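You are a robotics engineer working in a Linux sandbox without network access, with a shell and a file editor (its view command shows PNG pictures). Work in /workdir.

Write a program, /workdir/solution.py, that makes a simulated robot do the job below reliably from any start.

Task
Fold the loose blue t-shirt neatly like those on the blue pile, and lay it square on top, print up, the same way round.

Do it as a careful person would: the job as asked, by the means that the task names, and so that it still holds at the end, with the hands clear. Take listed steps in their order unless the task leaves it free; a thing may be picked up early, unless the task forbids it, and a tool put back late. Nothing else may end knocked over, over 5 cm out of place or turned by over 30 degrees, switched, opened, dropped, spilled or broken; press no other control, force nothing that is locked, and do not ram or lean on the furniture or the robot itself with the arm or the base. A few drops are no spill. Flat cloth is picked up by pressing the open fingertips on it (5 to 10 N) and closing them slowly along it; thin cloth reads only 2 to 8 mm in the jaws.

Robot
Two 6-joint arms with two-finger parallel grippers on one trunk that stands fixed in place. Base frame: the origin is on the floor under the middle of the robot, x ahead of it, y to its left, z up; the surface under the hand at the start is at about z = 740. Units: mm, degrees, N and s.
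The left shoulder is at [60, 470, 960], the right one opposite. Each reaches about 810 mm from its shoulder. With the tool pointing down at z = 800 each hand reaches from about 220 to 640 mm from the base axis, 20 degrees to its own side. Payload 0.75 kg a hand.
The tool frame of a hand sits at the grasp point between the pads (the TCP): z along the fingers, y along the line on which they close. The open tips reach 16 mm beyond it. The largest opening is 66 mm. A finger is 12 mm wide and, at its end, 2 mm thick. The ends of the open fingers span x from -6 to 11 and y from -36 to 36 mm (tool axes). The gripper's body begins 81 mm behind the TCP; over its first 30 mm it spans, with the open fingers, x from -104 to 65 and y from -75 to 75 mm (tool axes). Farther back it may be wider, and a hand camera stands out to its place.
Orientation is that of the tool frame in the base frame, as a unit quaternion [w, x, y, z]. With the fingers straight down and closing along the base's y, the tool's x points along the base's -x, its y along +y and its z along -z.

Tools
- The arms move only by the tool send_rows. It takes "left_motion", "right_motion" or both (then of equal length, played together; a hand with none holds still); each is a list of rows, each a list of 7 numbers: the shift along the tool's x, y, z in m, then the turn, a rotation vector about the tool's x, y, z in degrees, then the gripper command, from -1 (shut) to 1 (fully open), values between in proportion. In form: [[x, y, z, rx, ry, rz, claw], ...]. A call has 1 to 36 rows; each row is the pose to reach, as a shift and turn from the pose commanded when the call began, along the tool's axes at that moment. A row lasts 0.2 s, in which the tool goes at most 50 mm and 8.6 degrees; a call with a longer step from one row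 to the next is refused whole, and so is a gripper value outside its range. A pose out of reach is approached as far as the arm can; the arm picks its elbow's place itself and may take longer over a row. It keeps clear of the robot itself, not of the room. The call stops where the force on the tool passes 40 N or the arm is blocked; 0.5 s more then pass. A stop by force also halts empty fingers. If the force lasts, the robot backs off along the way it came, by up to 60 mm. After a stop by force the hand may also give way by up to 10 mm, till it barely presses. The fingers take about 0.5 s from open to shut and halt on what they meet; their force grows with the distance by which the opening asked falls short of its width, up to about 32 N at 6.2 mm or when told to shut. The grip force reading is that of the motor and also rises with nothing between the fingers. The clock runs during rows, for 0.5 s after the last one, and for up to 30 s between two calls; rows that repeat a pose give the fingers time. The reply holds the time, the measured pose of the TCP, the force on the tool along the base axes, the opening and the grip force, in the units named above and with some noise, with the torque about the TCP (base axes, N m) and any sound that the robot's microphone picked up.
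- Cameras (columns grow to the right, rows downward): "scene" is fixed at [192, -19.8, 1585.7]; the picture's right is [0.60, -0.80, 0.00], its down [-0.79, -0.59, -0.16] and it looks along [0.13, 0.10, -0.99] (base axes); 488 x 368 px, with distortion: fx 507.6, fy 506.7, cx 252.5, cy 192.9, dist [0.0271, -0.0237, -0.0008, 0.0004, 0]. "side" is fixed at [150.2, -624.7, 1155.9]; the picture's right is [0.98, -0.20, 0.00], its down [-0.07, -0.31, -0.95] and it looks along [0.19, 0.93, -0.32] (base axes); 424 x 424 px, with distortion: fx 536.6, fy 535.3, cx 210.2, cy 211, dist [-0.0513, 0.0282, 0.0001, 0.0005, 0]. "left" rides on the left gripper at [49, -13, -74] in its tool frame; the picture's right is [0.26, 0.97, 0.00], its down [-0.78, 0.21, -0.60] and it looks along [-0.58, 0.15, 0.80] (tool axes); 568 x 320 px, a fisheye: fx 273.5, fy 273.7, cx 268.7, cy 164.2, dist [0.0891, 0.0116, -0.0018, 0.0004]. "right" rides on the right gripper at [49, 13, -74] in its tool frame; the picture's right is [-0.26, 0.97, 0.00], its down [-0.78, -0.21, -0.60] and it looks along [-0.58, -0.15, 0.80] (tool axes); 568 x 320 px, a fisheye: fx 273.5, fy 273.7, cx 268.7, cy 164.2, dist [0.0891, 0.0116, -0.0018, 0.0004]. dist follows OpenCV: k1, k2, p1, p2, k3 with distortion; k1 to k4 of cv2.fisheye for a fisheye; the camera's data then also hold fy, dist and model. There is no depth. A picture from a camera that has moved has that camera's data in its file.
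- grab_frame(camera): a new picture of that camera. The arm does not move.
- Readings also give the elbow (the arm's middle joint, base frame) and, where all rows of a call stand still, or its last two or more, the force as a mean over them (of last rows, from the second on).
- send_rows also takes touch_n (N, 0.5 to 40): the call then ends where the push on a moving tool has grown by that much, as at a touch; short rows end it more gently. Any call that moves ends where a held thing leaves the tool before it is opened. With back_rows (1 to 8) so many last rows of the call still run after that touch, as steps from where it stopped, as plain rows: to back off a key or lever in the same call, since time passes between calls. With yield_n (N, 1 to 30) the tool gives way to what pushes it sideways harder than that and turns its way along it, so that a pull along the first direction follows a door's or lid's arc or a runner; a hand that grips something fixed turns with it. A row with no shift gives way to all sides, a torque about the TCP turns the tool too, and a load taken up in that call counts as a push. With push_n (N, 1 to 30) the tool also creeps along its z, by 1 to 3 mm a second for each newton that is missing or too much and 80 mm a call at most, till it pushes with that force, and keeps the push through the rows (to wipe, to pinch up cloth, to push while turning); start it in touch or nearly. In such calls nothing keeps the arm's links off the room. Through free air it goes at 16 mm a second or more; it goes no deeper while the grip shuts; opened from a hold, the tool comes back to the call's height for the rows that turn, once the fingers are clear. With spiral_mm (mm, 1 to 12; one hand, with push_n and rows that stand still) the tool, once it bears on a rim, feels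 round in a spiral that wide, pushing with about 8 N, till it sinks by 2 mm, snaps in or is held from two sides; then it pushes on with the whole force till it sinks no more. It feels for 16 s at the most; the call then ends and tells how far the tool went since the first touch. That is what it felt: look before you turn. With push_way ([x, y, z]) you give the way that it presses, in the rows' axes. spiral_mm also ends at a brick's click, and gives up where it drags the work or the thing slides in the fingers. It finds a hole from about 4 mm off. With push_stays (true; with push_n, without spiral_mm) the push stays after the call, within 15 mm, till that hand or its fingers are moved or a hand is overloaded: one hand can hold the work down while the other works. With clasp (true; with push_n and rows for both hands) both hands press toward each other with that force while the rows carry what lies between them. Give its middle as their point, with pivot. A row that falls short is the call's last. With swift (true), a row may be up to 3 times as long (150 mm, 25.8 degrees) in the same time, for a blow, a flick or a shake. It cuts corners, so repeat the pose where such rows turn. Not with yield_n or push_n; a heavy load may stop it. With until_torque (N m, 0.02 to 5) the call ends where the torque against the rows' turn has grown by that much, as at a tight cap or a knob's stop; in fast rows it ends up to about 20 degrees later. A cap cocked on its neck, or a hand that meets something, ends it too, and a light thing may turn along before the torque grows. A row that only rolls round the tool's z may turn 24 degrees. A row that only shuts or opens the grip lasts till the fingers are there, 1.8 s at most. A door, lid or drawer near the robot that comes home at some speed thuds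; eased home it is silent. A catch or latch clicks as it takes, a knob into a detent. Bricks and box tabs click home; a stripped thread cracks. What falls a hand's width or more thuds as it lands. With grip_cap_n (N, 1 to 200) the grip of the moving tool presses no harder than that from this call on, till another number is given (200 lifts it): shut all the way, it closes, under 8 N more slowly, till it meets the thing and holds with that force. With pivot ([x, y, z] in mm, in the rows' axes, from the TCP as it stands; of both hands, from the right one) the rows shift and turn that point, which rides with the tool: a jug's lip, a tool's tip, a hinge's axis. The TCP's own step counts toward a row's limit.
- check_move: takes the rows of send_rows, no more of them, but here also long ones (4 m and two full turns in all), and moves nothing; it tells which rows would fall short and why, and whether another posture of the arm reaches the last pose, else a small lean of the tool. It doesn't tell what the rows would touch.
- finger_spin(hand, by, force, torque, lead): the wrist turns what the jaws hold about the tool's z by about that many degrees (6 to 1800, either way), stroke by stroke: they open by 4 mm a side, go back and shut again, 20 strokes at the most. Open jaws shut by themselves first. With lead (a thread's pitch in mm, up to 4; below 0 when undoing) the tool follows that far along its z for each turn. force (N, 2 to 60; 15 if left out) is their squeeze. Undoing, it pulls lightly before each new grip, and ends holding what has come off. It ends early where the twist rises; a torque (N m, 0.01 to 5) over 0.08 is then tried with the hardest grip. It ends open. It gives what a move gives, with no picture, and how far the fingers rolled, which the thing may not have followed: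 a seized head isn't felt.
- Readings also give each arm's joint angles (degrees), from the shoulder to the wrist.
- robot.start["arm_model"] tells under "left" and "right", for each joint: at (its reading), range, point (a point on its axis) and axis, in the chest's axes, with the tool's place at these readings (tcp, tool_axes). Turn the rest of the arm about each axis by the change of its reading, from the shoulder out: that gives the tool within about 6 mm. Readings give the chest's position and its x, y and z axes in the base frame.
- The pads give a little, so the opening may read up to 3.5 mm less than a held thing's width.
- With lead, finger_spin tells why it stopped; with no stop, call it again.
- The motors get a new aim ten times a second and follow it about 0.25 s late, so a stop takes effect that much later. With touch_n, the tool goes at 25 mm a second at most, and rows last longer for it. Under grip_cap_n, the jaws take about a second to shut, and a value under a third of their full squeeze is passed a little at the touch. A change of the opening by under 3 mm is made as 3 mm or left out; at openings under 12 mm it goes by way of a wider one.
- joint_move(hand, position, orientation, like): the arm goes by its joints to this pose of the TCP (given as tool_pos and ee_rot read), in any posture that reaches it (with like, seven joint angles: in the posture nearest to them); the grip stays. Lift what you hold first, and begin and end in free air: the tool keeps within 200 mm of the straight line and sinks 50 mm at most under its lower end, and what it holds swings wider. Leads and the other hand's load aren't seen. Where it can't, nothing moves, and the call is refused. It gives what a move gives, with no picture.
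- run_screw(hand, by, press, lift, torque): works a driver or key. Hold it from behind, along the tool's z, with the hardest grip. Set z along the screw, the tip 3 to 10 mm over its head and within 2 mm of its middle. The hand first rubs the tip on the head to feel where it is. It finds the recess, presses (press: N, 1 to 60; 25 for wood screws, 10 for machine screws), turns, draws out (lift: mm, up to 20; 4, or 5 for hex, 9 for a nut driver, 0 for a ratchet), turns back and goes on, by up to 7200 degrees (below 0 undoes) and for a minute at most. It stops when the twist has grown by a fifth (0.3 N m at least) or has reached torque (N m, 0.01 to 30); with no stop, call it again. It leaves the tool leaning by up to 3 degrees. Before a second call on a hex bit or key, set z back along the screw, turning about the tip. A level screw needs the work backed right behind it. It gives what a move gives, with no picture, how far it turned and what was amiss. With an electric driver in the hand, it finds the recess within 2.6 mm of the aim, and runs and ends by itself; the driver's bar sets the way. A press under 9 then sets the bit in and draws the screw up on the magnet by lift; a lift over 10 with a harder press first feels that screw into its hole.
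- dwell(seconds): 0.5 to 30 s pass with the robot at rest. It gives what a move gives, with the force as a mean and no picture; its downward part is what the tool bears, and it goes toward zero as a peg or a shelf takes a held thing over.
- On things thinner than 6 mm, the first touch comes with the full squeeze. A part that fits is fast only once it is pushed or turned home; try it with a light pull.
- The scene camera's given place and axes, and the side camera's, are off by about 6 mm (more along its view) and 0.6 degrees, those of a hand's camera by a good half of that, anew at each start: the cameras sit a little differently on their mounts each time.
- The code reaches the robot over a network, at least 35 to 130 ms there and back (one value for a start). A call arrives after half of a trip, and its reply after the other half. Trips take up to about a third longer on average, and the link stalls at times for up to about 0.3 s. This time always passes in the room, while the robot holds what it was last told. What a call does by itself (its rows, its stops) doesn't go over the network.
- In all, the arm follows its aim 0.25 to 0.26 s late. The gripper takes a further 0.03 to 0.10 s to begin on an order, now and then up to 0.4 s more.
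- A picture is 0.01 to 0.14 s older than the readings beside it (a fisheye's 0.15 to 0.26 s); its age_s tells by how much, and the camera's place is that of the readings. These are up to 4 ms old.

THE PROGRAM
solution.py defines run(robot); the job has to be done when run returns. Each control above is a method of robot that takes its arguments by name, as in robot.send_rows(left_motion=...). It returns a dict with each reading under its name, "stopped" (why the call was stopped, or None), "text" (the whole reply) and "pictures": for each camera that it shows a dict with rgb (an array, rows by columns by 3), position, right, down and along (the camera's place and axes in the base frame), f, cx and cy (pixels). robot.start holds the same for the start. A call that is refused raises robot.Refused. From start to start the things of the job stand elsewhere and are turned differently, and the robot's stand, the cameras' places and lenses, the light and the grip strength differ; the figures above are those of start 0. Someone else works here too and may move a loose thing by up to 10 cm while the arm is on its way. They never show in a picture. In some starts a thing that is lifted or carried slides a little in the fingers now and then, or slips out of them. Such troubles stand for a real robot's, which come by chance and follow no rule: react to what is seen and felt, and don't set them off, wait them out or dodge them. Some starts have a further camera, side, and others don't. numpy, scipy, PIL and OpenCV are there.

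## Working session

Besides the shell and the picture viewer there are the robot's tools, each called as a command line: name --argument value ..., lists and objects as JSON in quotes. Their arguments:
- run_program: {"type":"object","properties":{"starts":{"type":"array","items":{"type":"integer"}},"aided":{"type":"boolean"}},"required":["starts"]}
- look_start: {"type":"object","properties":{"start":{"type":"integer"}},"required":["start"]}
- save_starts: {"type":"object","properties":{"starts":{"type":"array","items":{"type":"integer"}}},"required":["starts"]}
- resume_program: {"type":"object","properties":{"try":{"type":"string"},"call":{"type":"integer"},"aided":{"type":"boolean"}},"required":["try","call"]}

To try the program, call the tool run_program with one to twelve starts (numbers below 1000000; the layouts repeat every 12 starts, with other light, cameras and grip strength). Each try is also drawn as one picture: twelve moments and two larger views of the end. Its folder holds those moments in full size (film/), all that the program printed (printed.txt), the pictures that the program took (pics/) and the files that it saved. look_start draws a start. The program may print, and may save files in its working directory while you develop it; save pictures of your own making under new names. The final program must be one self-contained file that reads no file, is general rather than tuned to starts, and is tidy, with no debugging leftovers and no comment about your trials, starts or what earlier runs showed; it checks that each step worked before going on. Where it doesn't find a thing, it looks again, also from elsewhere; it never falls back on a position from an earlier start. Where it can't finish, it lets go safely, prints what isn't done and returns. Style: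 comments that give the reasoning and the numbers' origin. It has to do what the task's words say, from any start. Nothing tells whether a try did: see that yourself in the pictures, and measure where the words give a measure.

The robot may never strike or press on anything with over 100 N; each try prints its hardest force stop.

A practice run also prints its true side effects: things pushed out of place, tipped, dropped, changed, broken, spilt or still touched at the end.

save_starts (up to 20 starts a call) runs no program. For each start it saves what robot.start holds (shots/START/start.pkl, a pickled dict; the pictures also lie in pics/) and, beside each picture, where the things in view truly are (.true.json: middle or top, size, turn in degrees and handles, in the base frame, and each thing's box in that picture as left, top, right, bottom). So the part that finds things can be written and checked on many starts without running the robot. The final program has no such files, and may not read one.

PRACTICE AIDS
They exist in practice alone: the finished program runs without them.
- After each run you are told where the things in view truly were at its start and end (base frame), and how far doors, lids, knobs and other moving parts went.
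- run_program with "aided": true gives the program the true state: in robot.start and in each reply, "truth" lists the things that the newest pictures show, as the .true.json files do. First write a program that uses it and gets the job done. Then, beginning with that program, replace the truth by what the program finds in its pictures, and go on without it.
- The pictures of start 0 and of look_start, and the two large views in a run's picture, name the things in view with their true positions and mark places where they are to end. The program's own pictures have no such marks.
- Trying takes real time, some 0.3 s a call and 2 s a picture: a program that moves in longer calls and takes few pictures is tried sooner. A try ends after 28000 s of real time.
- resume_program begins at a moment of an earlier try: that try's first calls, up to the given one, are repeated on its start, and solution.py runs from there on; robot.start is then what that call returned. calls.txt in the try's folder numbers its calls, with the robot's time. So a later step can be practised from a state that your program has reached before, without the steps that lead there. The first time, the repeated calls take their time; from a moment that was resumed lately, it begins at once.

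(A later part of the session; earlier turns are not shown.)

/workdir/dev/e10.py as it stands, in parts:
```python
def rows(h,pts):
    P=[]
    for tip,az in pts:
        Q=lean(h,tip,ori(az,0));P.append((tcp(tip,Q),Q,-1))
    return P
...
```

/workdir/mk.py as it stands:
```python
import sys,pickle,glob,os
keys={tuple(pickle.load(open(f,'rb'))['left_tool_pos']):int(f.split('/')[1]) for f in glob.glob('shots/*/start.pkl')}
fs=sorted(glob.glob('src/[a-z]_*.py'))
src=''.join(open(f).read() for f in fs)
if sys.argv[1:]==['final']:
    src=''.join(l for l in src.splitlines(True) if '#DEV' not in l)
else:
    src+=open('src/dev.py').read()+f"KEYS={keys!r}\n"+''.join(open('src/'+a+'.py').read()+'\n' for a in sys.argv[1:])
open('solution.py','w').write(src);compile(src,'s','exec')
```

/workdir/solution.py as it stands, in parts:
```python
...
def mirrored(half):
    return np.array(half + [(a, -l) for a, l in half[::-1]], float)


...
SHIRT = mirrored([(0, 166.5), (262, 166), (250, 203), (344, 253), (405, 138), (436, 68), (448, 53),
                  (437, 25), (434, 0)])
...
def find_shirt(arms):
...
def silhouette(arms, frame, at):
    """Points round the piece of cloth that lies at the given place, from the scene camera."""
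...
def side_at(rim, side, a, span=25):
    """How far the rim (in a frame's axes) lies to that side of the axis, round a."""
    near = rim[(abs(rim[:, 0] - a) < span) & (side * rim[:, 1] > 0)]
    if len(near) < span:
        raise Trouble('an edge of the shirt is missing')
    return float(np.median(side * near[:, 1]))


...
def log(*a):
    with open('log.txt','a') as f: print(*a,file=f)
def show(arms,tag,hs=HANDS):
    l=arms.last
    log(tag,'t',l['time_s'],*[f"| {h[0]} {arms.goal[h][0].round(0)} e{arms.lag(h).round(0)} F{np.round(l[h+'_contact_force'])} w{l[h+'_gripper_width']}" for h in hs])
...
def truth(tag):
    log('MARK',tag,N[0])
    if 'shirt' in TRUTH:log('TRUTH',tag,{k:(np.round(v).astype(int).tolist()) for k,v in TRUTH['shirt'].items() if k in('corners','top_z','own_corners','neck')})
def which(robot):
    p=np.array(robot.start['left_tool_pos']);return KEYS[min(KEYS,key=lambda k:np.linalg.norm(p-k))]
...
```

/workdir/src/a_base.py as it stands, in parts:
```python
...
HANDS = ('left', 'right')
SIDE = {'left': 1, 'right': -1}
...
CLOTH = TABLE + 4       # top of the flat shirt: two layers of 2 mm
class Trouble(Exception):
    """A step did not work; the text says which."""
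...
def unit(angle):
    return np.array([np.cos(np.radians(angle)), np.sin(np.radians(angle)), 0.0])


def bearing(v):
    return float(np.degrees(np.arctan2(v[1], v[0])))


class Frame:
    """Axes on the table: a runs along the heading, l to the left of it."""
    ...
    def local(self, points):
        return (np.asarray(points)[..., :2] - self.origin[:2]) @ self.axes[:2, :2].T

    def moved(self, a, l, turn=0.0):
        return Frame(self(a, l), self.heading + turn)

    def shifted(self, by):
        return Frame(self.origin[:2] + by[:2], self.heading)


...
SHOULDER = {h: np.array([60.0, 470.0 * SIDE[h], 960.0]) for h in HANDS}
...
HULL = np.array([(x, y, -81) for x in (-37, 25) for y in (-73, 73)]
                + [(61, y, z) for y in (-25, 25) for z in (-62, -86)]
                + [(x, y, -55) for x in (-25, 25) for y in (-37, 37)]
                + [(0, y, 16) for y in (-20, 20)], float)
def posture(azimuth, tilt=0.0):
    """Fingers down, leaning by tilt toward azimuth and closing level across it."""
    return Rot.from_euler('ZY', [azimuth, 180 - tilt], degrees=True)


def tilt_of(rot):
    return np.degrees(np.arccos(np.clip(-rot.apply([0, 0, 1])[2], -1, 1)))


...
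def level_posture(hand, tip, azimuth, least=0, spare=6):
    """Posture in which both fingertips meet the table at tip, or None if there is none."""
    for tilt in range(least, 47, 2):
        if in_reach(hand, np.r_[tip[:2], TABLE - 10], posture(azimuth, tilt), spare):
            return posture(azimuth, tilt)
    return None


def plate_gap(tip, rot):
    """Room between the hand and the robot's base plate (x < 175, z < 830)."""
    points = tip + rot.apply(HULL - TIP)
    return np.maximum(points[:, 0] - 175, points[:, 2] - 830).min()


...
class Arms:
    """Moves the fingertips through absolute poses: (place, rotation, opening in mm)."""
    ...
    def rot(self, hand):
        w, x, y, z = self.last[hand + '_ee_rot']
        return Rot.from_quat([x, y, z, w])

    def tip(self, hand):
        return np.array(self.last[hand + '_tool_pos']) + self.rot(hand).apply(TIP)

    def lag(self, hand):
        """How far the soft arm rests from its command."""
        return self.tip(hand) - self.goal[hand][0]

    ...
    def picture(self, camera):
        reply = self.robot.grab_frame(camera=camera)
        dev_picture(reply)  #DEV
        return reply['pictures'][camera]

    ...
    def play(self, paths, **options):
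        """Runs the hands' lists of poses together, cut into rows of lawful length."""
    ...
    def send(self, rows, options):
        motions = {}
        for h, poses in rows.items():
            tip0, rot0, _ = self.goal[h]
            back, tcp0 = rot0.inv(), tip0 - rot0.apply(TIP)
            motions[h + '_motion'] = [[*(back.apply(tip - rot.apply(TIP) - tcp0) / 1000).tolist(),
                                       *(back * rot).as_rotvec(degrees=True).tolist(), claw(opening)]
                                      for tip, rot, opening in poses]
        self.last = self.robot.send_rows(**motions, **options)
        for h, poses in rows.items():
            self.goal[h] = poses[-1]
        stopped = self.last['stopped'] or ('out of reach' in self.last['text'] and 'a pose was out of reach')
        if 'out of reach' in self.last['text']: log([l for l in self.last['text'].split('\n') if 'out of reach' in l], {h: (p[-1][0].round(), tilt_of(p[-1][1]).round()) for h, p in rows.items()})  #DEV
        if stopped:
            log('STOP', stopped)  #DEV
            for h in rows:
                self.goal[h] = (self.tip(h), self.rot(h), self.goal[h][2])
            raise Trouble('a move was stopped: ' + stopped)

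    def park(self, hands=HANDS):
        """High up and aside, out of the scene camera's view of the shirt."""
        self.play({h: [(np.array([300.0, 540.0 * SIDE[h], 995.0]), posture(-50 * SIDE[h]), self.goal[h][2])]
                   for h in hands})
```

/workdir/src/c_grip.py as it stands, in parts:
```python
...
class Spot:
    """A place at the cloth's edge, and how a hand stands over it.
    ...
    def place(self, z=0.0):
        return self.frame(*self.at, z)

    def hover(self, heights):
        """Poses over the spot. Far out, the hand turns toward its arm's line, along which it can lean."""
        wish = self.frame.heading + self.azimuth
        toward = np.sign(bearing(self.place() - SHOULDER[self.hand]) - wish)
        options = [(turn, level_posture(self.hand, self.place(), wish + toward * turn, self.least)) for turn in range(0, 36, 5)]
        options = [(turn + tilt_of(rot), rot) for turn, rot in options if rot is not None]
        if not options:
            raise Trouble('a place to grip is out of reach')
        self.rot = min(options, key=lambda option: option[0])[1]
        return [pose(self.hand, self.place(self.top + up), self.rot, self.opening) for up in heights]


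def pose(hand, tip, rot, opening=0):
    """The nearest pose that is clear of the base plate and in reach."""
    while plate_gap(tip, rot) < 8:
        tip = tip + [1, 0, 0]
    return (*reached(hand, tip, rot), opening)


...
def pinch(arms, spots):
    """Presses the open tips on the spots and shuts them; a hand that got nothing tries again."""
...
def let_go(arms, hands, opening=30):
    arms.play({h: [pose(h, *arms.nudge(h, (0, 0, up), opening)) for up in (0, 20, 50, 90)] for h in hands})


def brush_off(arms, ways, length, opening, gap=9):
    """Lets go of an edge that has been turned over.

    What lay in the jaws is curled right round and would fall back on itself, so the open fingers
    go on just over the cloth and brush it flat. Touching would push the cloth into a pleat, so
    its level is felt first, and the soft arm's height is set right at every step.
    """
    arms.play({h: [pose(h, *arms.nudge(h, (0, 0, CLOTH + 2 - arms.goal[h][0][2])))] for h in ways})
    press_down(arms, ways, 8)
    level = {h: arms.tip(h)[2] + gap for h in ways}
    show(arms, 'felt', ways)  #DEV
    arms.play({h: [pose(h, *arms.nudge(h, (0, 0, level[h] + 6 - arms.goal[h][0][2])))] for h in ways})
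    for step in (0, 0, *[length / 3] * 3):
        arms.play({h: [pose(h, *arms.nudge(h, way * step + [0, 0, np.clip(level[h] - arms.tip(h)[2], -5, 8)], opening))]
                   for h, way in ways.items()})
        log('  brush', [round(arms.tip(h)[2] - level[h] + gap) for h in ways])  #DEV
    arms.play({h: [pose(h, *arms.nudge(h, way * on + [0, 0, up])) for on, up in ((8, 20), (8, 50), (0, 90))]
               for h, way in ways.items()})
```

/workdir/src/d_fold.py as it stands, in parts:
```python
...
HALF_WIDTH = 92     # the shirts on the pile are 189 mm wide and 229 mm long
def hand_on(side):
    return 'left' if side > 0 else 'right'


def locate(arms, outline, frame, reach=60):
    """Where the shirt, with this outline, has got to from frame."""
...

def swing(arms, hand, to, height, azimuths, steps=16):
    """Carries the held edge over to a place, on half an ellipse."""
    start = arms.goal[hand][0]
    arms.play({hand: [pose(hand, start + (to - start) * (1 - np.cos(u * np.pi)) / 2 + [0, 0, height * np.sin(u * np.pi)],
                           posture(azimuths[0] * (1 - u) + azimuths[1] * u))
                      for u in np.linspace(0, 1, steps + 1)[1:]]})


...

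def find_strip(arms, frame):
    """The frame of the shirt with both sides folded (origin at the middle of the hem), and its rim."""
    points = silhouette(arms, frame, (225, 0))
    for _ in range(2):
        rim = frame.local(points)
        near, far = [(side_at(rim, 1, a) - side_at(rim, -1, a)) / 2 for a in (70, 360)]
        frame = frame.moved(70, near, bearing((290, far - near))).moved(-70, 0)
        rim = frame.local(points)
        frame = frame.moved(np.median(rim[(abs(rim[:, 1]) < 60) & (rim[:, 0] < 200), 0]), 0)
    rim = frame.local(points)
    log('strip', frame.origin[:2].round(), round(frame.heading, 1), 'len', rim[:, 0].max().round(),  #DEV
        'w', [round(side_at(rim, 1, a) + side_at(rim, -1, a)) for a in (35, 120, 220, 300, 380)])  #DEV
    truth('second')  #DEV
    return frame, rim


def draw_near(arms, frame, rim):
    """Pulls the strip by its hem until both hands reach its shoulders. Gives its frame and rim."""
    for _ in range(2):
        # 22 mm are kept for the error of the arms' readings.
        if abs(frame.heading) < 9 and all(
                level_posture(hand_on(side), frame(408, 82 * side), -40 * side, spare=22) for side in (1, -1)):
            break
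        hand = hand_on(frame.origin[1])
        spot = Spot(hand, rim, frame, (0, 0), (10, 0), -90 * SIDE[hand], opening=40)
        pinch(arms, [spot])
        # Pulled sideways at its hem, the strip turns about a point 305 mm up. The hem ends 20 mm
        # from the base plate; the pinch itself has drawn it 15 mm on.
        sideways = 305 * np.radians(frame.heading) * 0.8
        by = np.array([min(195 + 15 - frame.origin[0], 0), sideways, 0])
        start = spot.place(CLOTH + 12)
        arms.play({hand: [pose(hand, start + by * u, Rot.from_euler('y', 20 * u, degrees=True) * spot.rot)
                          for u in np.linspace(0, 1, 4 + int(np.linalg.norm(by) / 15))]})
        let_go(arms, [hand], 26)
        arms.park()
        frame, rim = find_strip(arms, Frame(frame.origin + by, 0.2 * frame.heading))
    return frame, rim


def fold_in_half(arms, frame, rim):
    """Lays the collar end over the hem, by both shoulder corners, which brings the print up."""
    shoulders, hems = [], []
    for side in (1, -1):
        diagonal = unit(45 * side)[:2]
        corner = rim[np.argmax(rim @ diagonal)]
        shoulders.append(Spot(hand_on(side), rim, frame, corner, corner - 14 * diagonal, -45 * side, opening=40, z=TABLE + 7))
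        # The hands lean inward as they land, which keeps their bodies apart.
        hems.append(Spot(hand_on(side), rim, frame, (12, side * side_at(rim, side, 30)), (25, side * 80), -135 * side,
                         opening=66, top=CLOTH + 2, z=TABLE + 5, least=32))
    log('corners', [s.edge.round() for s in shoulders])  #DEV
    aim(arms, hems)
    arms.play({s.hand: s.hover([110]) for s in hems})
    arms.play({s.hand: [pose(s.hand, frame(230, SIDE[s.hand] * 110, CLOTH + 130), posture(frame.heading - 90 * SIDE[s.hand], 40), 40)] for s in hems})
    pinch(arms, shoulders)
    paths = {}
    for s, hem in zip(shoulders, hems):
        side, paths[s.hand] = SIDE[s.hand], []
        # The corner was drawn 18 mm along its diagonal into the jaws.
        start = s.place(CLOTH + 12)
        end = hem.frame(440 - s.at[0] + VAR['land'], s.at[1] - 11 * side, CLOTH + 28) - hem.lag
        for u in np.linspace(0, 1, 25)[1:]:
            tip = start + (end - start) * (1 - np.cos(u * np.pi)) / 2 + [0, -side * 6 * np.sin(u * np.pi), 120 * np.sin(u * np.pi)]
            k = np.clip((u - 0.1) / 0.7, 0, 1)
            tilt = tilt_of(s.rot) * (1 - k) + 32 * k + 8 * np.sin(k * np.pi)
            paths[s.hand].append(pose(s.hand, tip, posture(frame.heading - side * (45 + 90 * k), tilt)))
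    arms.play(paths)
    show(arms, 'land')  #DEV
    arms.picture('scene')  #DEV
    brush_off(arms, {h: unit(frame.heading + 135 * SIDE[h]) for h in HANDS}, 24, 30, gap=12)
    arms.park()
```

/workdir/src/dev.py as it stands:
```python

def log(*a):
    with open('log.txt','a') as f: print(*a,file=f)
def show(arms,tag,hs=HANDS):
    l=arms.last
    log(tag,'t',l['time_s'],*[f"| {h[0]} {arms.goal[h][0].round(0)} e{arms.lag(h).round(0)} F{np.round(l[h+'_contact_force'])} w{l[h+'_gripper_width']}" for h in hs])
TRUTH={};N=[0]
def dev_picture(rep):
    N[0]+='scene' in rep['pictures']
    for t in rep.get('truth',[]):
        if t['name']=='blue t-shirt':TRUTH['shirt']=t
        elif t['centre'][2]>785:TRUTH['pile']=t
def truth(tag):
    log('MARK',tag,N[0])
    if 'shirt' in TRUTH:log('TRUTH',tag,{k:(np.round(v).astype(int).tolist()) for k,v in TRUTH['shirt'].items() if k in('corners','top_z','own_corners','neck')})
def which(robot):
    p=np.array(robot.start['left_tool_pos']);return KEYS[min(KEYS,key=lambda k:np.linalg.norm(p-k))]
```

View /workdir/m.png

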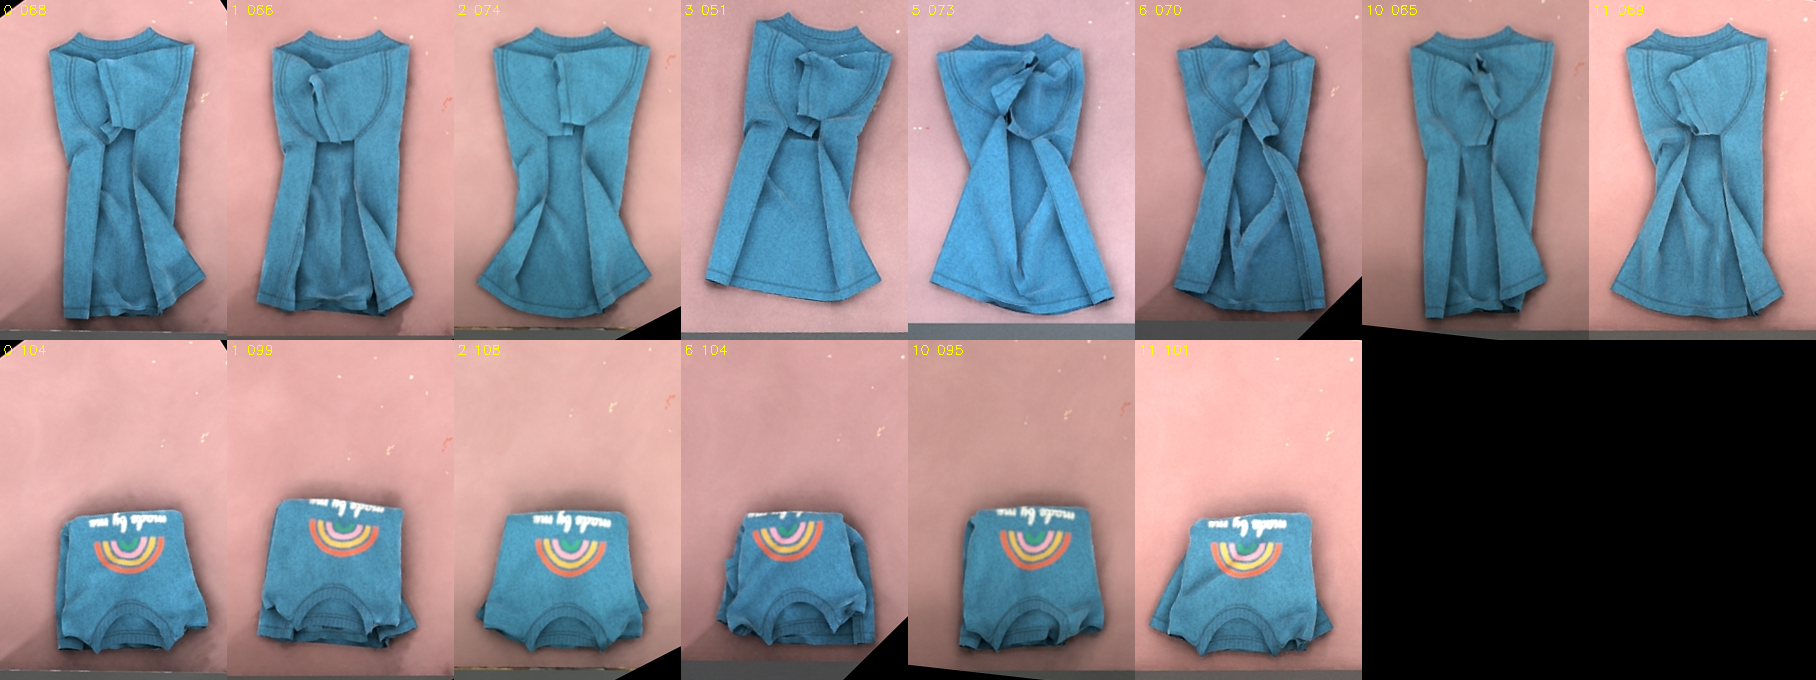

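```bash
cd /workdir; python - <<'E'
s=open('src/a_base.py').read()
s=s.replace('''                + [(61, y, z) for y in (-25, 25) for z in (-62, -86)]
''','''                + [(61, y, z) for y in (-25, 25) for z in (-62, -86)] + [(-104, 0, -81)]
''')
a=s.index("        stopped = self.last['stopped'] or");b=s.index('    def park')
s=s[:a]+'''        if 'out of reach' in self.last['text']: log('SHORT', [l for l in self.last['text'].split('\\n') if 'out of reach' in l], {h: (p[-1][0].round(), tilt_of(p[-1][1]).round(), self.lag(h).round()) for h, p in rows.items()})  #DEV
        for h in rows:
            # After a stop, or a pose out of reach, the next call starts from where the hand is.
            if self.last['stopped'] or ('out of reach' in self.last['text'] and np.linalg.norm(self.lag(h)) > 20):
                self.goal[h] = (self.tip(h), self.rot(h), self.goal[h][2])
        if self.last['stopped']:
            raise Trouble('a move was stopped: ' + self.last['stopped'])

'''+s[b:]
open('src/a_base.py','w').write(s)
s=open('src/d_fold.py').read()
a=s.index('def swing');b=s.index('def find_strip')
s=s[:a]+'''def corner_spot(frame, outline, side):
    """Across the side seam at the hem, for the hand from the other side; None if it can't get there.

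    The hand leans toward the robot, which keeps its body off the base plate.
    """
    hand = hand_on(-side)
    for azimuth in (150, 140, 130):
        spot = Spot(hand, outline, frame, (20, 166.5 * side), (VAR['a'], 155 * side), azimuth * side, 48, least=14)
        if level_posture(hand, spot.place(), frame.heading + spot.azimuth, spare=VAR['spare']):
            return spot
    return None


def pull_aside(arms, frame, outline, side, edge, by):
    """Pulls the shirt toward a side by its edge there, a little below its middle, so the hem leads."""
    hand = hand_on(side)
    spot = Spot(hand, outline, frame, (170, edge * side), (170, (edge - 9) * side), 0, 40)
    pinch(arms, [spot])
    arms.play({hand: [pose(hand, spot.place(CLOTH + 12) + [0, side * by * u, 0], spot.rot)
                      for u in np.linspace(0, 1, 3 + int(by / 15))]})
    let_go(arms, [hand], 40)
    arms.park()
    return locate(arms, outline, frame.shifted(np.array([0, side * (by + 15)])))


def fold_side(arms, frame, outline, side, widths, y_goal):
    """Turns one side over the back by hem and cuff, leaving these widths there. Gives the frame."""
    for _ in range(2):
        if corner_spot(frame, outline, side) is None:
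            edge = max(-side * outline[outline[:, 0] < 100, 1])
            frame = pull_aside(arms, frame, outline, -side, edge, max(70 + side * frame.origin[1], 10))
    corner, cuff = corner_spot(frame, outline, side), np.array([315, 238 * side])
    if corner is None:
        raise Trouble('a corner of the hem is out of reach')
    # Across the middle of the cuff: one finger 11 mm off the cloth, the other 33 mm on it.
    spots = [corner, Spot(hand_on(side), outline, frame, cuff, cuff - 11 * unit(118 * side)[:2], 28 * side)]
    pinch(arms, spots)

    # The shirt is pulled straight and to where the cuff's hand reaches across it; pushed cloth
    # would buckle. Pinching has already drawn it 20 mm toward the hands.
    held = np.mean([s.at for s in spots], axis=0)
    shift = Frame((VAR['x0'], y_goal - 20 * side), 0)(*held) - frame(*held)
    shift[1] = side * max(side * shift[1], 15)
    shift[0] = max(shift[0], -0.5 * abs(shift[1]))
    paths = {s.hand: [] for s in spots}
    for s in spots:
        own = s.frame.origin - frame.origin
        for u in np.linspace(0, 1, 4 + int(abs(shift[1]) / 15 + abs(frame.heading) / 4)):
            now = Frame(frame(*held) + shift * u + own, frame.heading * (1 - u)).moved(*-held)
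            paths[s.hand].append(pose(s.hand, now(*s.at, CLOTH + 15), posture(now.heading + s.azimuth, s.least)))
    arms.play(paths)
    show(arms, 'drag')  #DEV

    # The cloth leaves the jaws where the inner finger stood. A fold takes up twice its depth, and
    # 14 mm more go into its round edge. The hands turn with the edges, which are mirrored.
    paths = {}
    for s, width, inner, end in zip(spots, widths, (VAR['inner'], 211), (VAR['end'], -28)):
        start, travel = arms.goal[s.hand][0], 2 * (inner - width) - 14
        paths[s.hand] = [pose(s.hand, start + [0, -side * travel * (1 - np.cos(u * np.pi)) / 2,
                                               (15 + 0.25 * travel) * np.sin(u * np.pi) + 3 * u],
                              posture(s.azimuth * (1 - u) + end * side * u, s.least))
                         for u in np.linspace(0, 1, 17)[1:]]
    arms.play(paths)
    show(arms, 'end')  #DEV
    arms.picture('scene')  #DEV
    brush_off(arms, {corner.hand: 30 * unit(-90 * side), hand_on(side): 42 * unit(-85 * side)}, 36)
    arms.park()
    return Frame(frame(*held) + shift, 0).moved(*-held).moved(0, 20 * side)


def fold_sides(arms):
    frame = find_shirt(arms)
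    # The hand that crosses over to the hem reaches the side that lies nearer the middle.
    side = -1 if frame.origin[1] > 0 else 1
    frame = fold_side(arms, frame, SHIRT, side, (HALF_WIDTH, HALF_WIDTH), 70 * side)

    outline = SHIRT.copy()
    folded = side * outline[:, 1] > HALF_WIDTH
    outline[folded] = [(424 if a > 100 else 0, side * HALF_WIDTH) for a, _ in outline[folded]]
    frame = locate(arms, outline, frame)
    rim = frame.local(silhouette(arms, frame, (225, 0)))
    first = np.array([side_at(rim, side, a) + side_at(rim, -side, min(a, 190)) - 166.5 for a in (40, 190, 360)])
    log('first', first.round())  #DEV
    truth('first')  #DEV
    widths = np.clip(2 * HALF_WIDTH - first[[0, 2]], HALF_WIDTH - 6, HALF_WIDTH + 4)
    return fold_side(arms, frame, outline, -side, widths, 0)


'''+s[b:]
a=s.index('def draw_near');b=s.index('def fold_in_half')
s=s[:a]+s[b:]
s=s.replace("brush_off(arms, {h: unit(frame.heading + 135 * SIDE[h]) for h in HANDS}, 24, 30, gap=12)","brush_off(arms, {h: 24 * unit(frame.heading + 140 * SIDE[h]) for h in HANDS}, 30, gap=12)")
s=s.replace("(25, side * 80), -135 * side,","(25, side * 85), -128 * side,").replace("least=32","least=36").replace("+ 32 * k","+ 36 * k").replace("(45 + 90 * k)","(45 + 83 * k)")
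open('src/d_fold.py','w').write(s)
s=open('src/c_grip.py').read()
s=s.replace("def brush_off(arms, ways, length, opening, gap=9):","def brush_off(arms, ways, opening, gap=9):").replace("for step in (0, 0, *[length / 3] * 3):","for step in (0, 0, 1 / 3, 1 / 3, 1 / 3):").replace("((8, 20), (8, 50), (0, 90))","((0.2, 20), (0.2, 50), (0, 90))")
s=s.replace("toward = np.sign(bearing(self.place() - SHOULDER[self.hand]) - wish)","toward = np.sign(bearing(self.place() - SHOULDER[self.hand]) - wish)")
open('src/c_grip.py','w').write(s)
E
cat > src/x2.py <<'E'
VAR={}
def run(robot):
    arms=Arms(robot);k=which(robot);VAR.update(a=28,spare=12,x0=208,inner=(140,148)[k%2],end=185,land=-5);log(VAR)
    try:
        arms.park();F,rim=find_strip(arms,fold_sides(arms))
        fold_in_half(arms,F,rim);arms.picture('scene');truth('half')
    except Trouble as e:
        log('TROUBLE',e);print(e)
E
python mk.py x2; python - <<'E'
exec(open('/workdir/solution.py').read())
for y in range(-60,-140,-10):
    print(y,[ (az,None if (r:=level_posture('left',np.array([235.,y,0]),-az,14,12)) is None else (round(tilt_of(r)),round(plate_gap(np.array([235.,y,735]),r)))) for az in (150,140,130,120,110)])
E
```

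```text
-60 [(150, (14, 11)), (140, (14, 9)), (130, (14, 9)), (120, (14, 9)), (110, (14, 7))]
-70 [(150, (14, 11)), (140, (14, 9)), (130, (14, 9)), (120, (14, 9)), (110, (14, 7))]
-80 [(150, (14, 11)), (140, (14, 9)), (130, (14, 9)), (120, (14, 9)), (110, (14, 7))]
-90 [(150, None), (140, (14, 9)), (130, (14, 9)), (120, (14, 9)), (110, (14, 7))]
-100 [(150, None), (140, (22, 13)), (130, (14, 9)), (120, (14, 9)), (110, (14, 7))]
-110 [(150, None), (140, None), (130, (20, 9)), (120, (14, 9)), (110, (14, 7))]
-120 [(150, None), (140, None), (130, (28, 11)), (120, (20, 9)), (110, (16, 8))]
-130 [(150, None), (140, None), (130, None), (120, (24, 9)), (110, (20, 9))]
```

```bash
cd /workdir && ls && cat mk.py && cat src/a_base.py
```

```text
an2.py
an3.py
an4.py
cv.py
dev
geo.py
k1.py
m.png
m1.png
mk.py
mm.py
mont.py
ov.py
pics
runs
shots
solution.py
src
start0
t1.py
tm.py
tv.py
tv2.py
zv.py
import sys,pickle,glob,os
keys={tuple(pickle.load(open(f,'rb'))['left_tool_pos']):int(f.split('/')[1]) for f in glob.glob('shots/*/start.pkl')}
fs=sorted(glob.glob('src/[a-z]_*.py'))
src=''.join(open(f).read() for f in fs)
if sys.argv[1:]==['final']:
    src=''.join(l for l in src.splitlines(True) if '#DEV' not in l)
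else:
    src+=open('src/dev.py').read()+f"KEYS={keys!r}\n"+''.join(open('src/'+a+'.py').read()+'\n' for a in sys.argv[1:])
open('solution.py','w').write(src);compile(src,'s','exec')
import cv2
import numpy as np
from scipy import ndimage
from scipy.spatial.transform import Rotation as Rot

HANDS = ('left', 'right')
SIDE = {'left': 1, 'right': -1}
TABLE = 740.0
CLOTH = TABLE + 4       # top of the flat shirt: two layers of 2 mm


class Trouble(Exception):
    """A step did not work; the text says which."""


class Lost(Trouble):
    """The cloth has left the fingers."""


# ---------------------------------------------------------------- geometry

def unit(angle):
    return np.array([np.cos(np.radians(angle)), np.sin(np.radians(angle)), 0.0])


def bearing(v):
    return float(np.degrees(np.arctan2(v[1], v[0])))


class Frame:
    """Axes on the table: a runs along the heading, l to the left of it."""

    def __init__(self, origin, heading):
        self.origin = np.array([origin[0], origin[1], 0.0])
        self.heading = float(heading)
        self.axes = np.array([unit(heading), unit(heading + 90), [0, 0, 1]])

    def __call__(self, a, l, z=0.0):
        return self.origin + np.stack(np.broadcast_arrays(a, l, z), -1) @ self.axes

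    def local(self, points):
        return (np.asarray(points)[..., :2] - self.origin[:2]) @ self.axes[:2, :2].T

    def moved(self, a, l, turn=0.0):
        return Frame(self(a, l), self.heading + turn)

    def shifted(self, by):
        return Frame(self.origin[:2] + by[:2], self.heading)


# -------------------------------------------------------------------- arms

SHOULDER = {h: np.array([60.0, 470.0 * SIDE[h], 960.0]) for h in HANDS}
TIP = np.array([2.0, 0.0, 16.0])    # middle of the fingertips, tool axes
# Corners of the gripper's body, camera and fingers, tool axes.
HULL = np.array([(x, y, -81) for x in (-37, 25) for y in (-73, 73)]
                + [(61, y, z) for y in (-25, 25) for z in (-62, -86)] + [(-104, 0, -81)]
                + [(x, y, -55) for x in (-25, 25) for y in (-37, 37)]
                + [(0, y, 16) for y in (-20, 20)], float)


def posture(azimuth, tilt=0.0):
    """Fingers down, leaning by tilt toward azimuth and closing level across it."""
    return Rot.from_euler('ZY', [azimuth, 180 - tilt], degrees=True)


def tilt_of(rot):
    return np.degrees(np.arccos(np.clip(-rot.apply([0, 0, 1])[2], -1, 1)))


def in_reach(hand, tip, rot, spare=0.0):
    """The wrist lies 216 mm behind the tips, on two links of 303 mm.

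    The shoulder joint ends with the upper arm 9 degrees above level; 4 more are kept.
    """
    wrist = tip - rot.apply([2, 0, 216]) - SHOULDER[hand]
    far = np.linalg.norm(wrist) + spare
    return far <= 594 and np.degrees(np.arccos(far / 606) + np.arcsin(wrist[2] / far)) >= 13


def reached(hand, tip, rot):
    """The pose nearest to this one that is in reach: it leans out first, then falls short.

    At 48 degrees the hand's camera comes down to the level of the tips.
    """
    out = bearing(tip - SHOULDER[hand])
    while not in_reach(hand, tip, rot):
        if tilt_of(rot) < 48:
            rot = Rot.from_rotvec(unit(out - 90) * np.radians(0.5)) * rot
        else:
            tip = tip - unit(out)
    return tip, rot


def level_posture(hand, tip, azimuth, least=0, spare=6):
    """Posture in which both fingertips meet the table at tip, or None if there is none."""
    for tilt in range(least, 47, 2):
        if in_reach(hand, np.r_[tip[:2], TABLE - 10], posture(azimuth, tilt), spare):
            return posture(azimuth, tilt)
    return None


def plate_gap(tip, rot):
    """Room between the hand and the robot's base plate (x < 175, z < 830)."""
    points = tip + rot.apply(HULL - TIP)
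    return np.maximum(points[:, 0] - 175, points[:, 2] - 830).min()


def claw(opening):
    return -1.0 if opening <= 0 else min(1.0, opening / 33 - 1)


class Arms:
    """Moves the fingertips through absolute poses: (place, rotation, opening in mm)."""

    def __init__(self, robot):
        self.robot = robot
        self.last = robot.start
        self.goal = {h: (self.tip(h), self.rot(h), 66 if self.width(h) > 64 else 0 if self.width(h) < 12 else self.width(h)) for h in HANDS}

    def rot(self, hand):
        w, x, y, z = self.last[hand + '_ee_rot']
        return Rot.from_quat([x, y, z, w])

    def tip(self, hand):
        return np.array(self.last[hand + '_tool_pos']) + self.rot(hand).apply(TIP)

    def lag(self, hand):
        """How far the soft arm rests from its command."""
        return self.tip(hand) - self.goal[hand][0]

    def width(self, hand):
        return self.last[hand + '_gripper_width']

    def press(self, hand):
        return self.last[hand + '_contact_force'][2]

    def picture(self, camera):
        reply = self.robot.grab_frame(camera=camera)
        dev_picture(reply)  #DEV
        return reply['pictures'][camera]

    def nudge(self, hand, by=(0, 0, 0), opening=None):
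        tip, rot, old = self.goal[hand]
        return tip + by, rot, old if opening is None else opening

    def play(self, paths, **options):
        """Runs the hands' lists of poses together, cut into rows of lawful length."""
        count = max(len(path) for path in paths.values())
        rows, at = {h: [] for h in paths}, {h: self.goal[h] for h in paths}
        for i in range(count):
            to = {h: path[min(i, len(path) - 1)] for h, path in paths.items()}
            turns = {h: (to[h][1] * at[h][1].inv()).as_rotvec() for h in paths}
            # The TCP lies 16 mm off the tips, so a row's 50 mm are cut to 46.
            parts = 1 + int(max(max(np.linalg.norm(to[h][0] - at[h][0]) / 46,
                                    np.degrees(np.linalg.norm(turns[h])) / 8.4) for h in paths))
            for h in paths:
                rows[h] += [(at[h][0] + (to[h][0] - at[h][0]) * u, Rot.from_rotvec(turns[h] * u) * at[h][1], to[h][2])
                            for u in np.arange(1, parts + 1) / parts]
            at = to
        for i in range(0, len(rows[next(iter(paths))]), 36):
            self.send({h: rows[h][i:i + 36] for h in paths}, options)

    def send(self, rows, options):
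        motions = {}
        for h, poses in rows.items():
            tip0, rot0, _ = self.goal[h]
            back, tcp0 = rot0.inv(), tip0 - rot0.apply(TIP)
            motions[h + '_motion'] = [[*(back.apply(tip - rot.apply(TIP) - tcp0) / 1000).tolist(),
                                       *(back * rot).as_rotvec(degrees=True).tolist(), claw(opening)]
                                      for tip, rot, opening in poses]
        self.last = self.robot.send_rows(**motions, **options)
        for h, poses in rows.items():
            self.goal[h] = poses[-1]
        if 'out of reach' in self.last['text']: log('SHORT', [l for l in self.last['text'].split('\n') if 'out of reach' in l], {h: (p[-1][0].round(), tilt_of(p[-1][1]).round(), self.lag(h).round()) for h, p in rows.items()})  #DEV
        for h in rows:
            # After a stop, or a pose out of reach, the next call starts from where the hand is.
            if self.last['stopped'] or ('out of reach' in self.last['text'] and np.linalg.norm(self.lag(h)) > 20):
                self.goal[h] = (self.tip(h), self.rot(h), self.goal[h][2])
        if self.last['stopped']:
            raise Trouble('a move was stopped: ' + self.last['stopped'])

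    def park(self, hands=HANDS):
        """High up and aside, out of the scene camera's view of the shirt."""
        self.play({h: [(np.array([300.0, 540.0 * SIDE[h], 995.0]), posture(-50 * SIDE[h]), self.goal[h][2])]
                   for h in hands})
```

```bash
cd /workdir && cat src/b_see.py src/c_grip.py
```

```text
# ------------------------------------------------------------------ seeing

def mirrored(half):
    return np.array(half + [(a, -l) for a, l in half[::-1]], float)


# Outline of the flat shirt from the middle of its hem, as the cameras measure it: hem corner,
# armpit, the cuff's two ends, shoulder, collar, neck.
SHIRT = mirrored([(0, 166.5), (262, 166), (250, 203), (344, 253), (405, 138), (436, 68), (448, 53),
                  (437, 25), (434, 0)])


def project(picture, points):
    """Columns and rows of base-frame points, by OpenCV's two lens models."""
    rays = points - np.asarray(picture['position'])
    x, y, z = (rays @ np.asarray(picture[axis]) for axis in ('right', 'down', 'along'))
    k = np.asarray(picture.get('dist', [0] * 5), float)
    if picture.get('model') == 'fisheye':
        r = np.hypot(x, y) + 1e-9
        t = np.arctan2(r, z)
        scale = t * np.polyval([k[3], k[2], k[1], k[0], 1], t * t) / r
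        u, v, seen = x * scale, y * scale, t < 1.35
    else:
        x, y = x / np.maximum(z, 1), y / np.maximum(z, 1)
        r2 = x * x + y * y
        scale = np.polyval([k[4], k[1], k[0], 1], r2)
        u = x * scale + 2 * k[2] * x * y + k[3] * (r2 + 2 * x * x)
        v = y * scale + k[2] * (r2 + 2 * y * y) + 2 * k[3] * x * y
        seen = (z > 1) & (r2 < 1.2)
    return (np.where(seen, picture['cx'] + picture['f'] * u, -1e4).astype('f4'),
            np.where(seen, picture['cy'] + picture.get('fy', picture['f']) * v, -1e4).astype('f4'))


def evidence(picture):
    """+1 for blue cloth with its print, -1 for the table, 0 for the grey robot, which may hide either.

    Red against green tells the three apart in any light, in shadow too.
    """
    image = cv2.GaussianBlur(np.ascontiguousarray(picture['rgb'], 'f4'), (0, 0), 0.9)
    red, green = image[..., 0], image[..., 1]
    warmth = (red - green) / (red + green + 10)
    blue = ndimage.binary_fill_holes(ndimage.binary_opening(warmth < -0.11, np.ones((3, 3))))
    table = np.maximum(np.clip((warmth - 0.03) / 0.03, 0, 1), green > 170)
    return np.where(blue, 1, -table).astype('f4')


def plan_view(picture, image, frame, z, size, step):
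    """image as it lies on the level z, within size of the frame's origin; rows run along a."""
    ticks = np.arange(-size, size + step / 2, step)
    a, l = np.meshgrid(ticks, ticks, indexing='ij')
    return cv2.remap(image, *project(picture, frame(a, l, z)), cv2.INTER_LINEAR), a, l


def match(picture, outline, frame, at, size, reach, turns, step, z=TABLE + 2, focus=None):
    """The frame, up to reach away and turned about the point at, in which outline fits best.

    Also gives the share of the evidence that agrees (1 is all). With focus, what lies within
    that distance of at counts most.
    """
    size, reach = round(size / step) * step, round(reach / step) * step
    middle = frame.moved(*at)
    seen, a, l = plan_view(picture, evidence(picture), middle, z, size, step)
    if focus:
        seen *= np.exp(-(a * a + l * l) / (2 * focus ** 2)).astype('f4')
    # Without both cloth and table in view there is no edge to go by.
    if min(seen.clip(0, 1).sum(), -seen.clip(-1, 0).sum()) < 0.03 * np.abs(seen).sum() + 1:
        return frame, 0.0
    cells, best = round(2 * (size + reach) / step) + 1, None
    for turn in turns:
        corners = (Frame((0, 0), turn)(*(outline - at).T)[:, 1::-1] + size + reach) / step
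        shape = cv2.fillPoly(np.zeros((cells, cells), 'u1'), [np.round(corners * 16).astype('i4')], 1, cv2.LINE_8, 4)
        score = cv2.matchTemplate(shape.astype('f4') * 2 - 1, seen, cv2.TM_CCORR) / np.abs(seen).sum()
        shifts = reach - np.arange(len(score)) * step
        # Along a straight edge all shifts fit alike, so the smallest is preferred.
        merit = score - 0.01 * (shifts[:, None] ** 2 + shifts ** 2) / reach ** 2 - (3e-5 * turn ** 2 if focus else 0)
        i, j = np.unravel_index(merit.argmax(), merit.shape)
        if best is None or merit[i, j] > best[0]:
            best = merit[i, j], float(score[i, j]), middle.moved(shifts[i], shifts[j], turn)
    return best[2].moved(-at[0], -at[1]), best[1]


def find_shirt(arms):
    picture = arms.picture('scene')
    frame, _ = match(picture, SHIRT, Frame((220, 0), 0), (225, 0), 330, 200, range(-45, 46, 5), 6)
    frame, fit = match(picture, SHIRT, frame, (225, 0), 290, 15, np.arange(-4, 4.1, 0.5), 1.5)
    log('shirt', frame.origin[:2].round(), frame.heading, round(fit, 2))  #DEV
    if fit < 0.8:
        raise Trouble('the flat shirt was not found')
    return frame


def silhouette(arms, frame, at):
    """Points round the piece of cloth that lies at the given place, from the scene camera."""
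    picture = arms.picture('scene')
    middle = frame.moved(*at)
    # Folded edges are round and stand out most about 8 mm over the table.
    seen, _, _ = plan_view(picture, evidence(picture), middle, TABLE + 8, 380, 1)
    pieces, _ = ndimage.label(seen > 0)
    near = pieces[330:430, 330:430]
    if not near.any():
        raise Trouble('the shirt is not where it was laid')
    piece = (pieces == np.bincount(near[near > 0]).argmax()).astype('u1')
    rim = max(cv2.findContours(piece, cv2.RETR_EXTERNAL, cv2.CHAIN_APPROX_NONE)[0], key=len)[:, 0] - 380.0
    return middle(rim[:, 1], rim[:, 0])[:, :2]


def side_at(rim, side, a, span=25):
    """How far the rim (in a frame's axes) lies to that side of the axis, round a."""
    near = rim[(abs(rim[:, 0] - a) < span) & (side * rim[:, 1] > 0)]
    if len(near) < span:
        raise Trouble('an edge of the shirt is missing')
    return float(np.median(side * near[:, 1]))


# ---------------------------------------------------------------- gripping

class Spot:
    """A place at the cloth's edge, and how a hand stands over it.

    The joints' readings are off by a centimetre or two at the tips, differently in each posture.
    The hand's camera shares that error, so a close-up from just above the spot gives the frame
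    in which this hand, in this posture, truly meets it.

    edge is the point of the outline to look at and at the place for the tips, both in the frame;
    the cloth is top high there, and its outline lies at z.
    """

    def __init__(self, hand, outline, frame, edge, at, azimuth, opening=44, top=CLOTH, z=TABLE + 2, least=0):
        self.hand, self.outline, self.frame = hand, outline, frame
        self.edge, self.at = np.array(edge, float), np.array(at, float)
        self.azimuth, self.opening, self.top, self.z, self.least = azimuth, opening, top, z, least
        self.rot, self.lag = None, np.zeros(3)

    def place(self, z=0.0):
        return self.frame(*self.at, z)

    def hover(self, heights):
        """Poses over the spot. Far out, the hand turns toward its arm's line, along which it can lean."""
        wish = self.frame.heading + self.azimuth
        toward = np.sign(bearing(self.place() - SHOULDER[self.hand]) - wish)
        options = [(turn, level_posture(self.hand, self.place(), wish + toward * turn, self.least)) for turn in range(0, 36, 5)]
        options = [(turn + tilt_of(rot), rot) for turn, rot in options if rot is not None]
        if not options:
            raise Trouble('a place to grip is out of reach')
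        self.rot = min(options, key=lambda option: option[0])[1]
        return [pose(self.hand, self.place(self.top + up), self.rot, self.opening) for up in heights]


def pose(hand, tip, rot, opening=0):
    """The nearest pose that is clear of the base plate and in reach."""
    while plate_gap(tip, rot) < 8:
        tip = tip + [1, 0, 0]
    return (*reached(hand, tip, rot), opening)


def aim(arms, spots, approach=(90, 50, 22)):
    """Hovers 22 mm over the spots and moves their frames to where the hands' cameras see them."""
    for _ in range(4):
        arms.play({s.hand: s.hover(approach) for s in spots})
        again = []
        for s in spots:
            frame, fit = match(arms.picture(s.hand), s.outline, s.frame, s.edge, 80, 36,
                               range(-12, 13, 2), 1, z=s.z, focus=40)
            shift = frame(*s.edge) - s.frame(*s.edge)
            log('aim', s.hand, shift[:2].round(), round(frame.heading - s.frame.heading), round(fit, 2), 'lag', arms.lag(s.hand).round(), 'tilt', tilt_of(s.rot).round())  #DEV
            if fit < 0.75:
                raise Trouble('the cloth is not where it was seen')
            s.frame = s.frame.shifted(shift)
            s.lag = arms.lag(s.hand) * [1, 1, 0]
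            # The camera's tilt is uncertain, so only what lies near the tips is measured well.
            if np.linalg.norm(shift) > 14:
                again.append(s)
        spots, approach = again, (22,)
        if not spots:
            return
    raise Trouble('the cloth could not be aimed at')


def press_down(arms, hands, force):
    """Lowers the hands until they read that force; the arm gives about 1 mm for each newton."""
    for _ in range(5):
        short = {h: force - arms.press(h) for h in hands}
        short = {h: n for h, n in short.items() if (n > 1.5 or arms.lag(h)[2] < 8) and arms.lag(h)[2] < 18}
        if not short:
            return
        lower = {h: arms.nudge(h, (0, 0, -np.clip(1.1 * n, 3, 7))) for h, n in short.items()}
        arms.play({h: [pose(h, *lower[h])] for h in short})


def pinch(arms, spots):
    """Presses the open tips on the spots and shuts them; a hand that got nothing tries again."""
    approach = (90, 50, 22)
    for force in (12, 14, 16):      # as read; some of it is the joints' friction
        aim(arms, spots, approach)
        paths = {}
        for s in spots:
            # Pressing makes the tips skid about 2 mm away from the shoulder.
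            place = s.place() - s.lag - 2 * unit(bearing(s.place() - SHOULDER[s.hand]))
            paths[s.hand] = [pose(s.hand, place + [0, 0, z], s.rot, s.opening)
                             for z in np.linspace(s.top + 20, CLOTH - 9, 4)]
        arms.play(paths)
        press_down(arms, paths, force)
        show(arms, 'down', paths)  #DEV
        arms.play({s.hand: [arms.nudge(s.hand, opening=0)] for s in spots}, grip_cap_n=25)
        show(arms, 'shut', paths)  #DEV
        # Empty jaws read 0; one fold of this cloth reads more than 1 mm.
        spots, approach = [s for s in spots if arms.width(s.hand) < 0.6], (22,)
        if not spots:
            return
        log('MISS', [s.hand for s in spots])  #DEV
        arms.play({s.hand: [arms.nudge(s.hand, (0, 0, 30), s.opening)] for s in spots})
    raise Trouble('the cloth could not be pinched')


def let_go(arms, hands, opening=30):
    arms.play({h: [pose(h, *arms.nudge(h, (0, 0, up), opening)) for up in (0, 20, 50, 90)] for h in hands})


def brush_off(arms, ways, opening, gap=9):
    """Lets go of an edge that has been turned over.

    What lay in the jaws is curled right round and would fall back on itself, so the open fingers
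    go on just over the cloth and brush it flat. Touching would push the cloth into a pleat, so
    its level is felt first, and the soft arm's height is set right at every step.
    """
    arms.play({h: [pose(h, *arms.nudge(h, (0, 0, CLOTH + 2 - arms.goal[h][0][2])))] for h in ways})
    press_down(arms, ways, 8)
    level = {h: arms.tip(h)[2] + gap for h in ways}
    show(arms, 'felt', ways)  #DEV
    arms.play({h: [pose(h, *arms.nudge(h, (0, 0, level[h] + 6 - arms.goal[h][0][2])))] for h in ways})
    for step in (0, 0, 1 / 3, 1 / 3, 1 / 3):
        arms.play({h: [pose(h, *arms.nudge(h, way * step + [0, 0, np.clip(level[h] - arms.tip(h)[2], -5, 8)], opening))]
                   for h, way in ways.items()})
        log('  brush', [round(arms.tip(h)[2] - level[h] + gap) for h in ways])  #DEV
    arms.play({h: [pose(h, *arms.nudge(h, way * on + [0, 0, up])) for on, up in ((0.2, 20), (0.2, 50), (0, 90))]
               for h, way in ways.items()})
```

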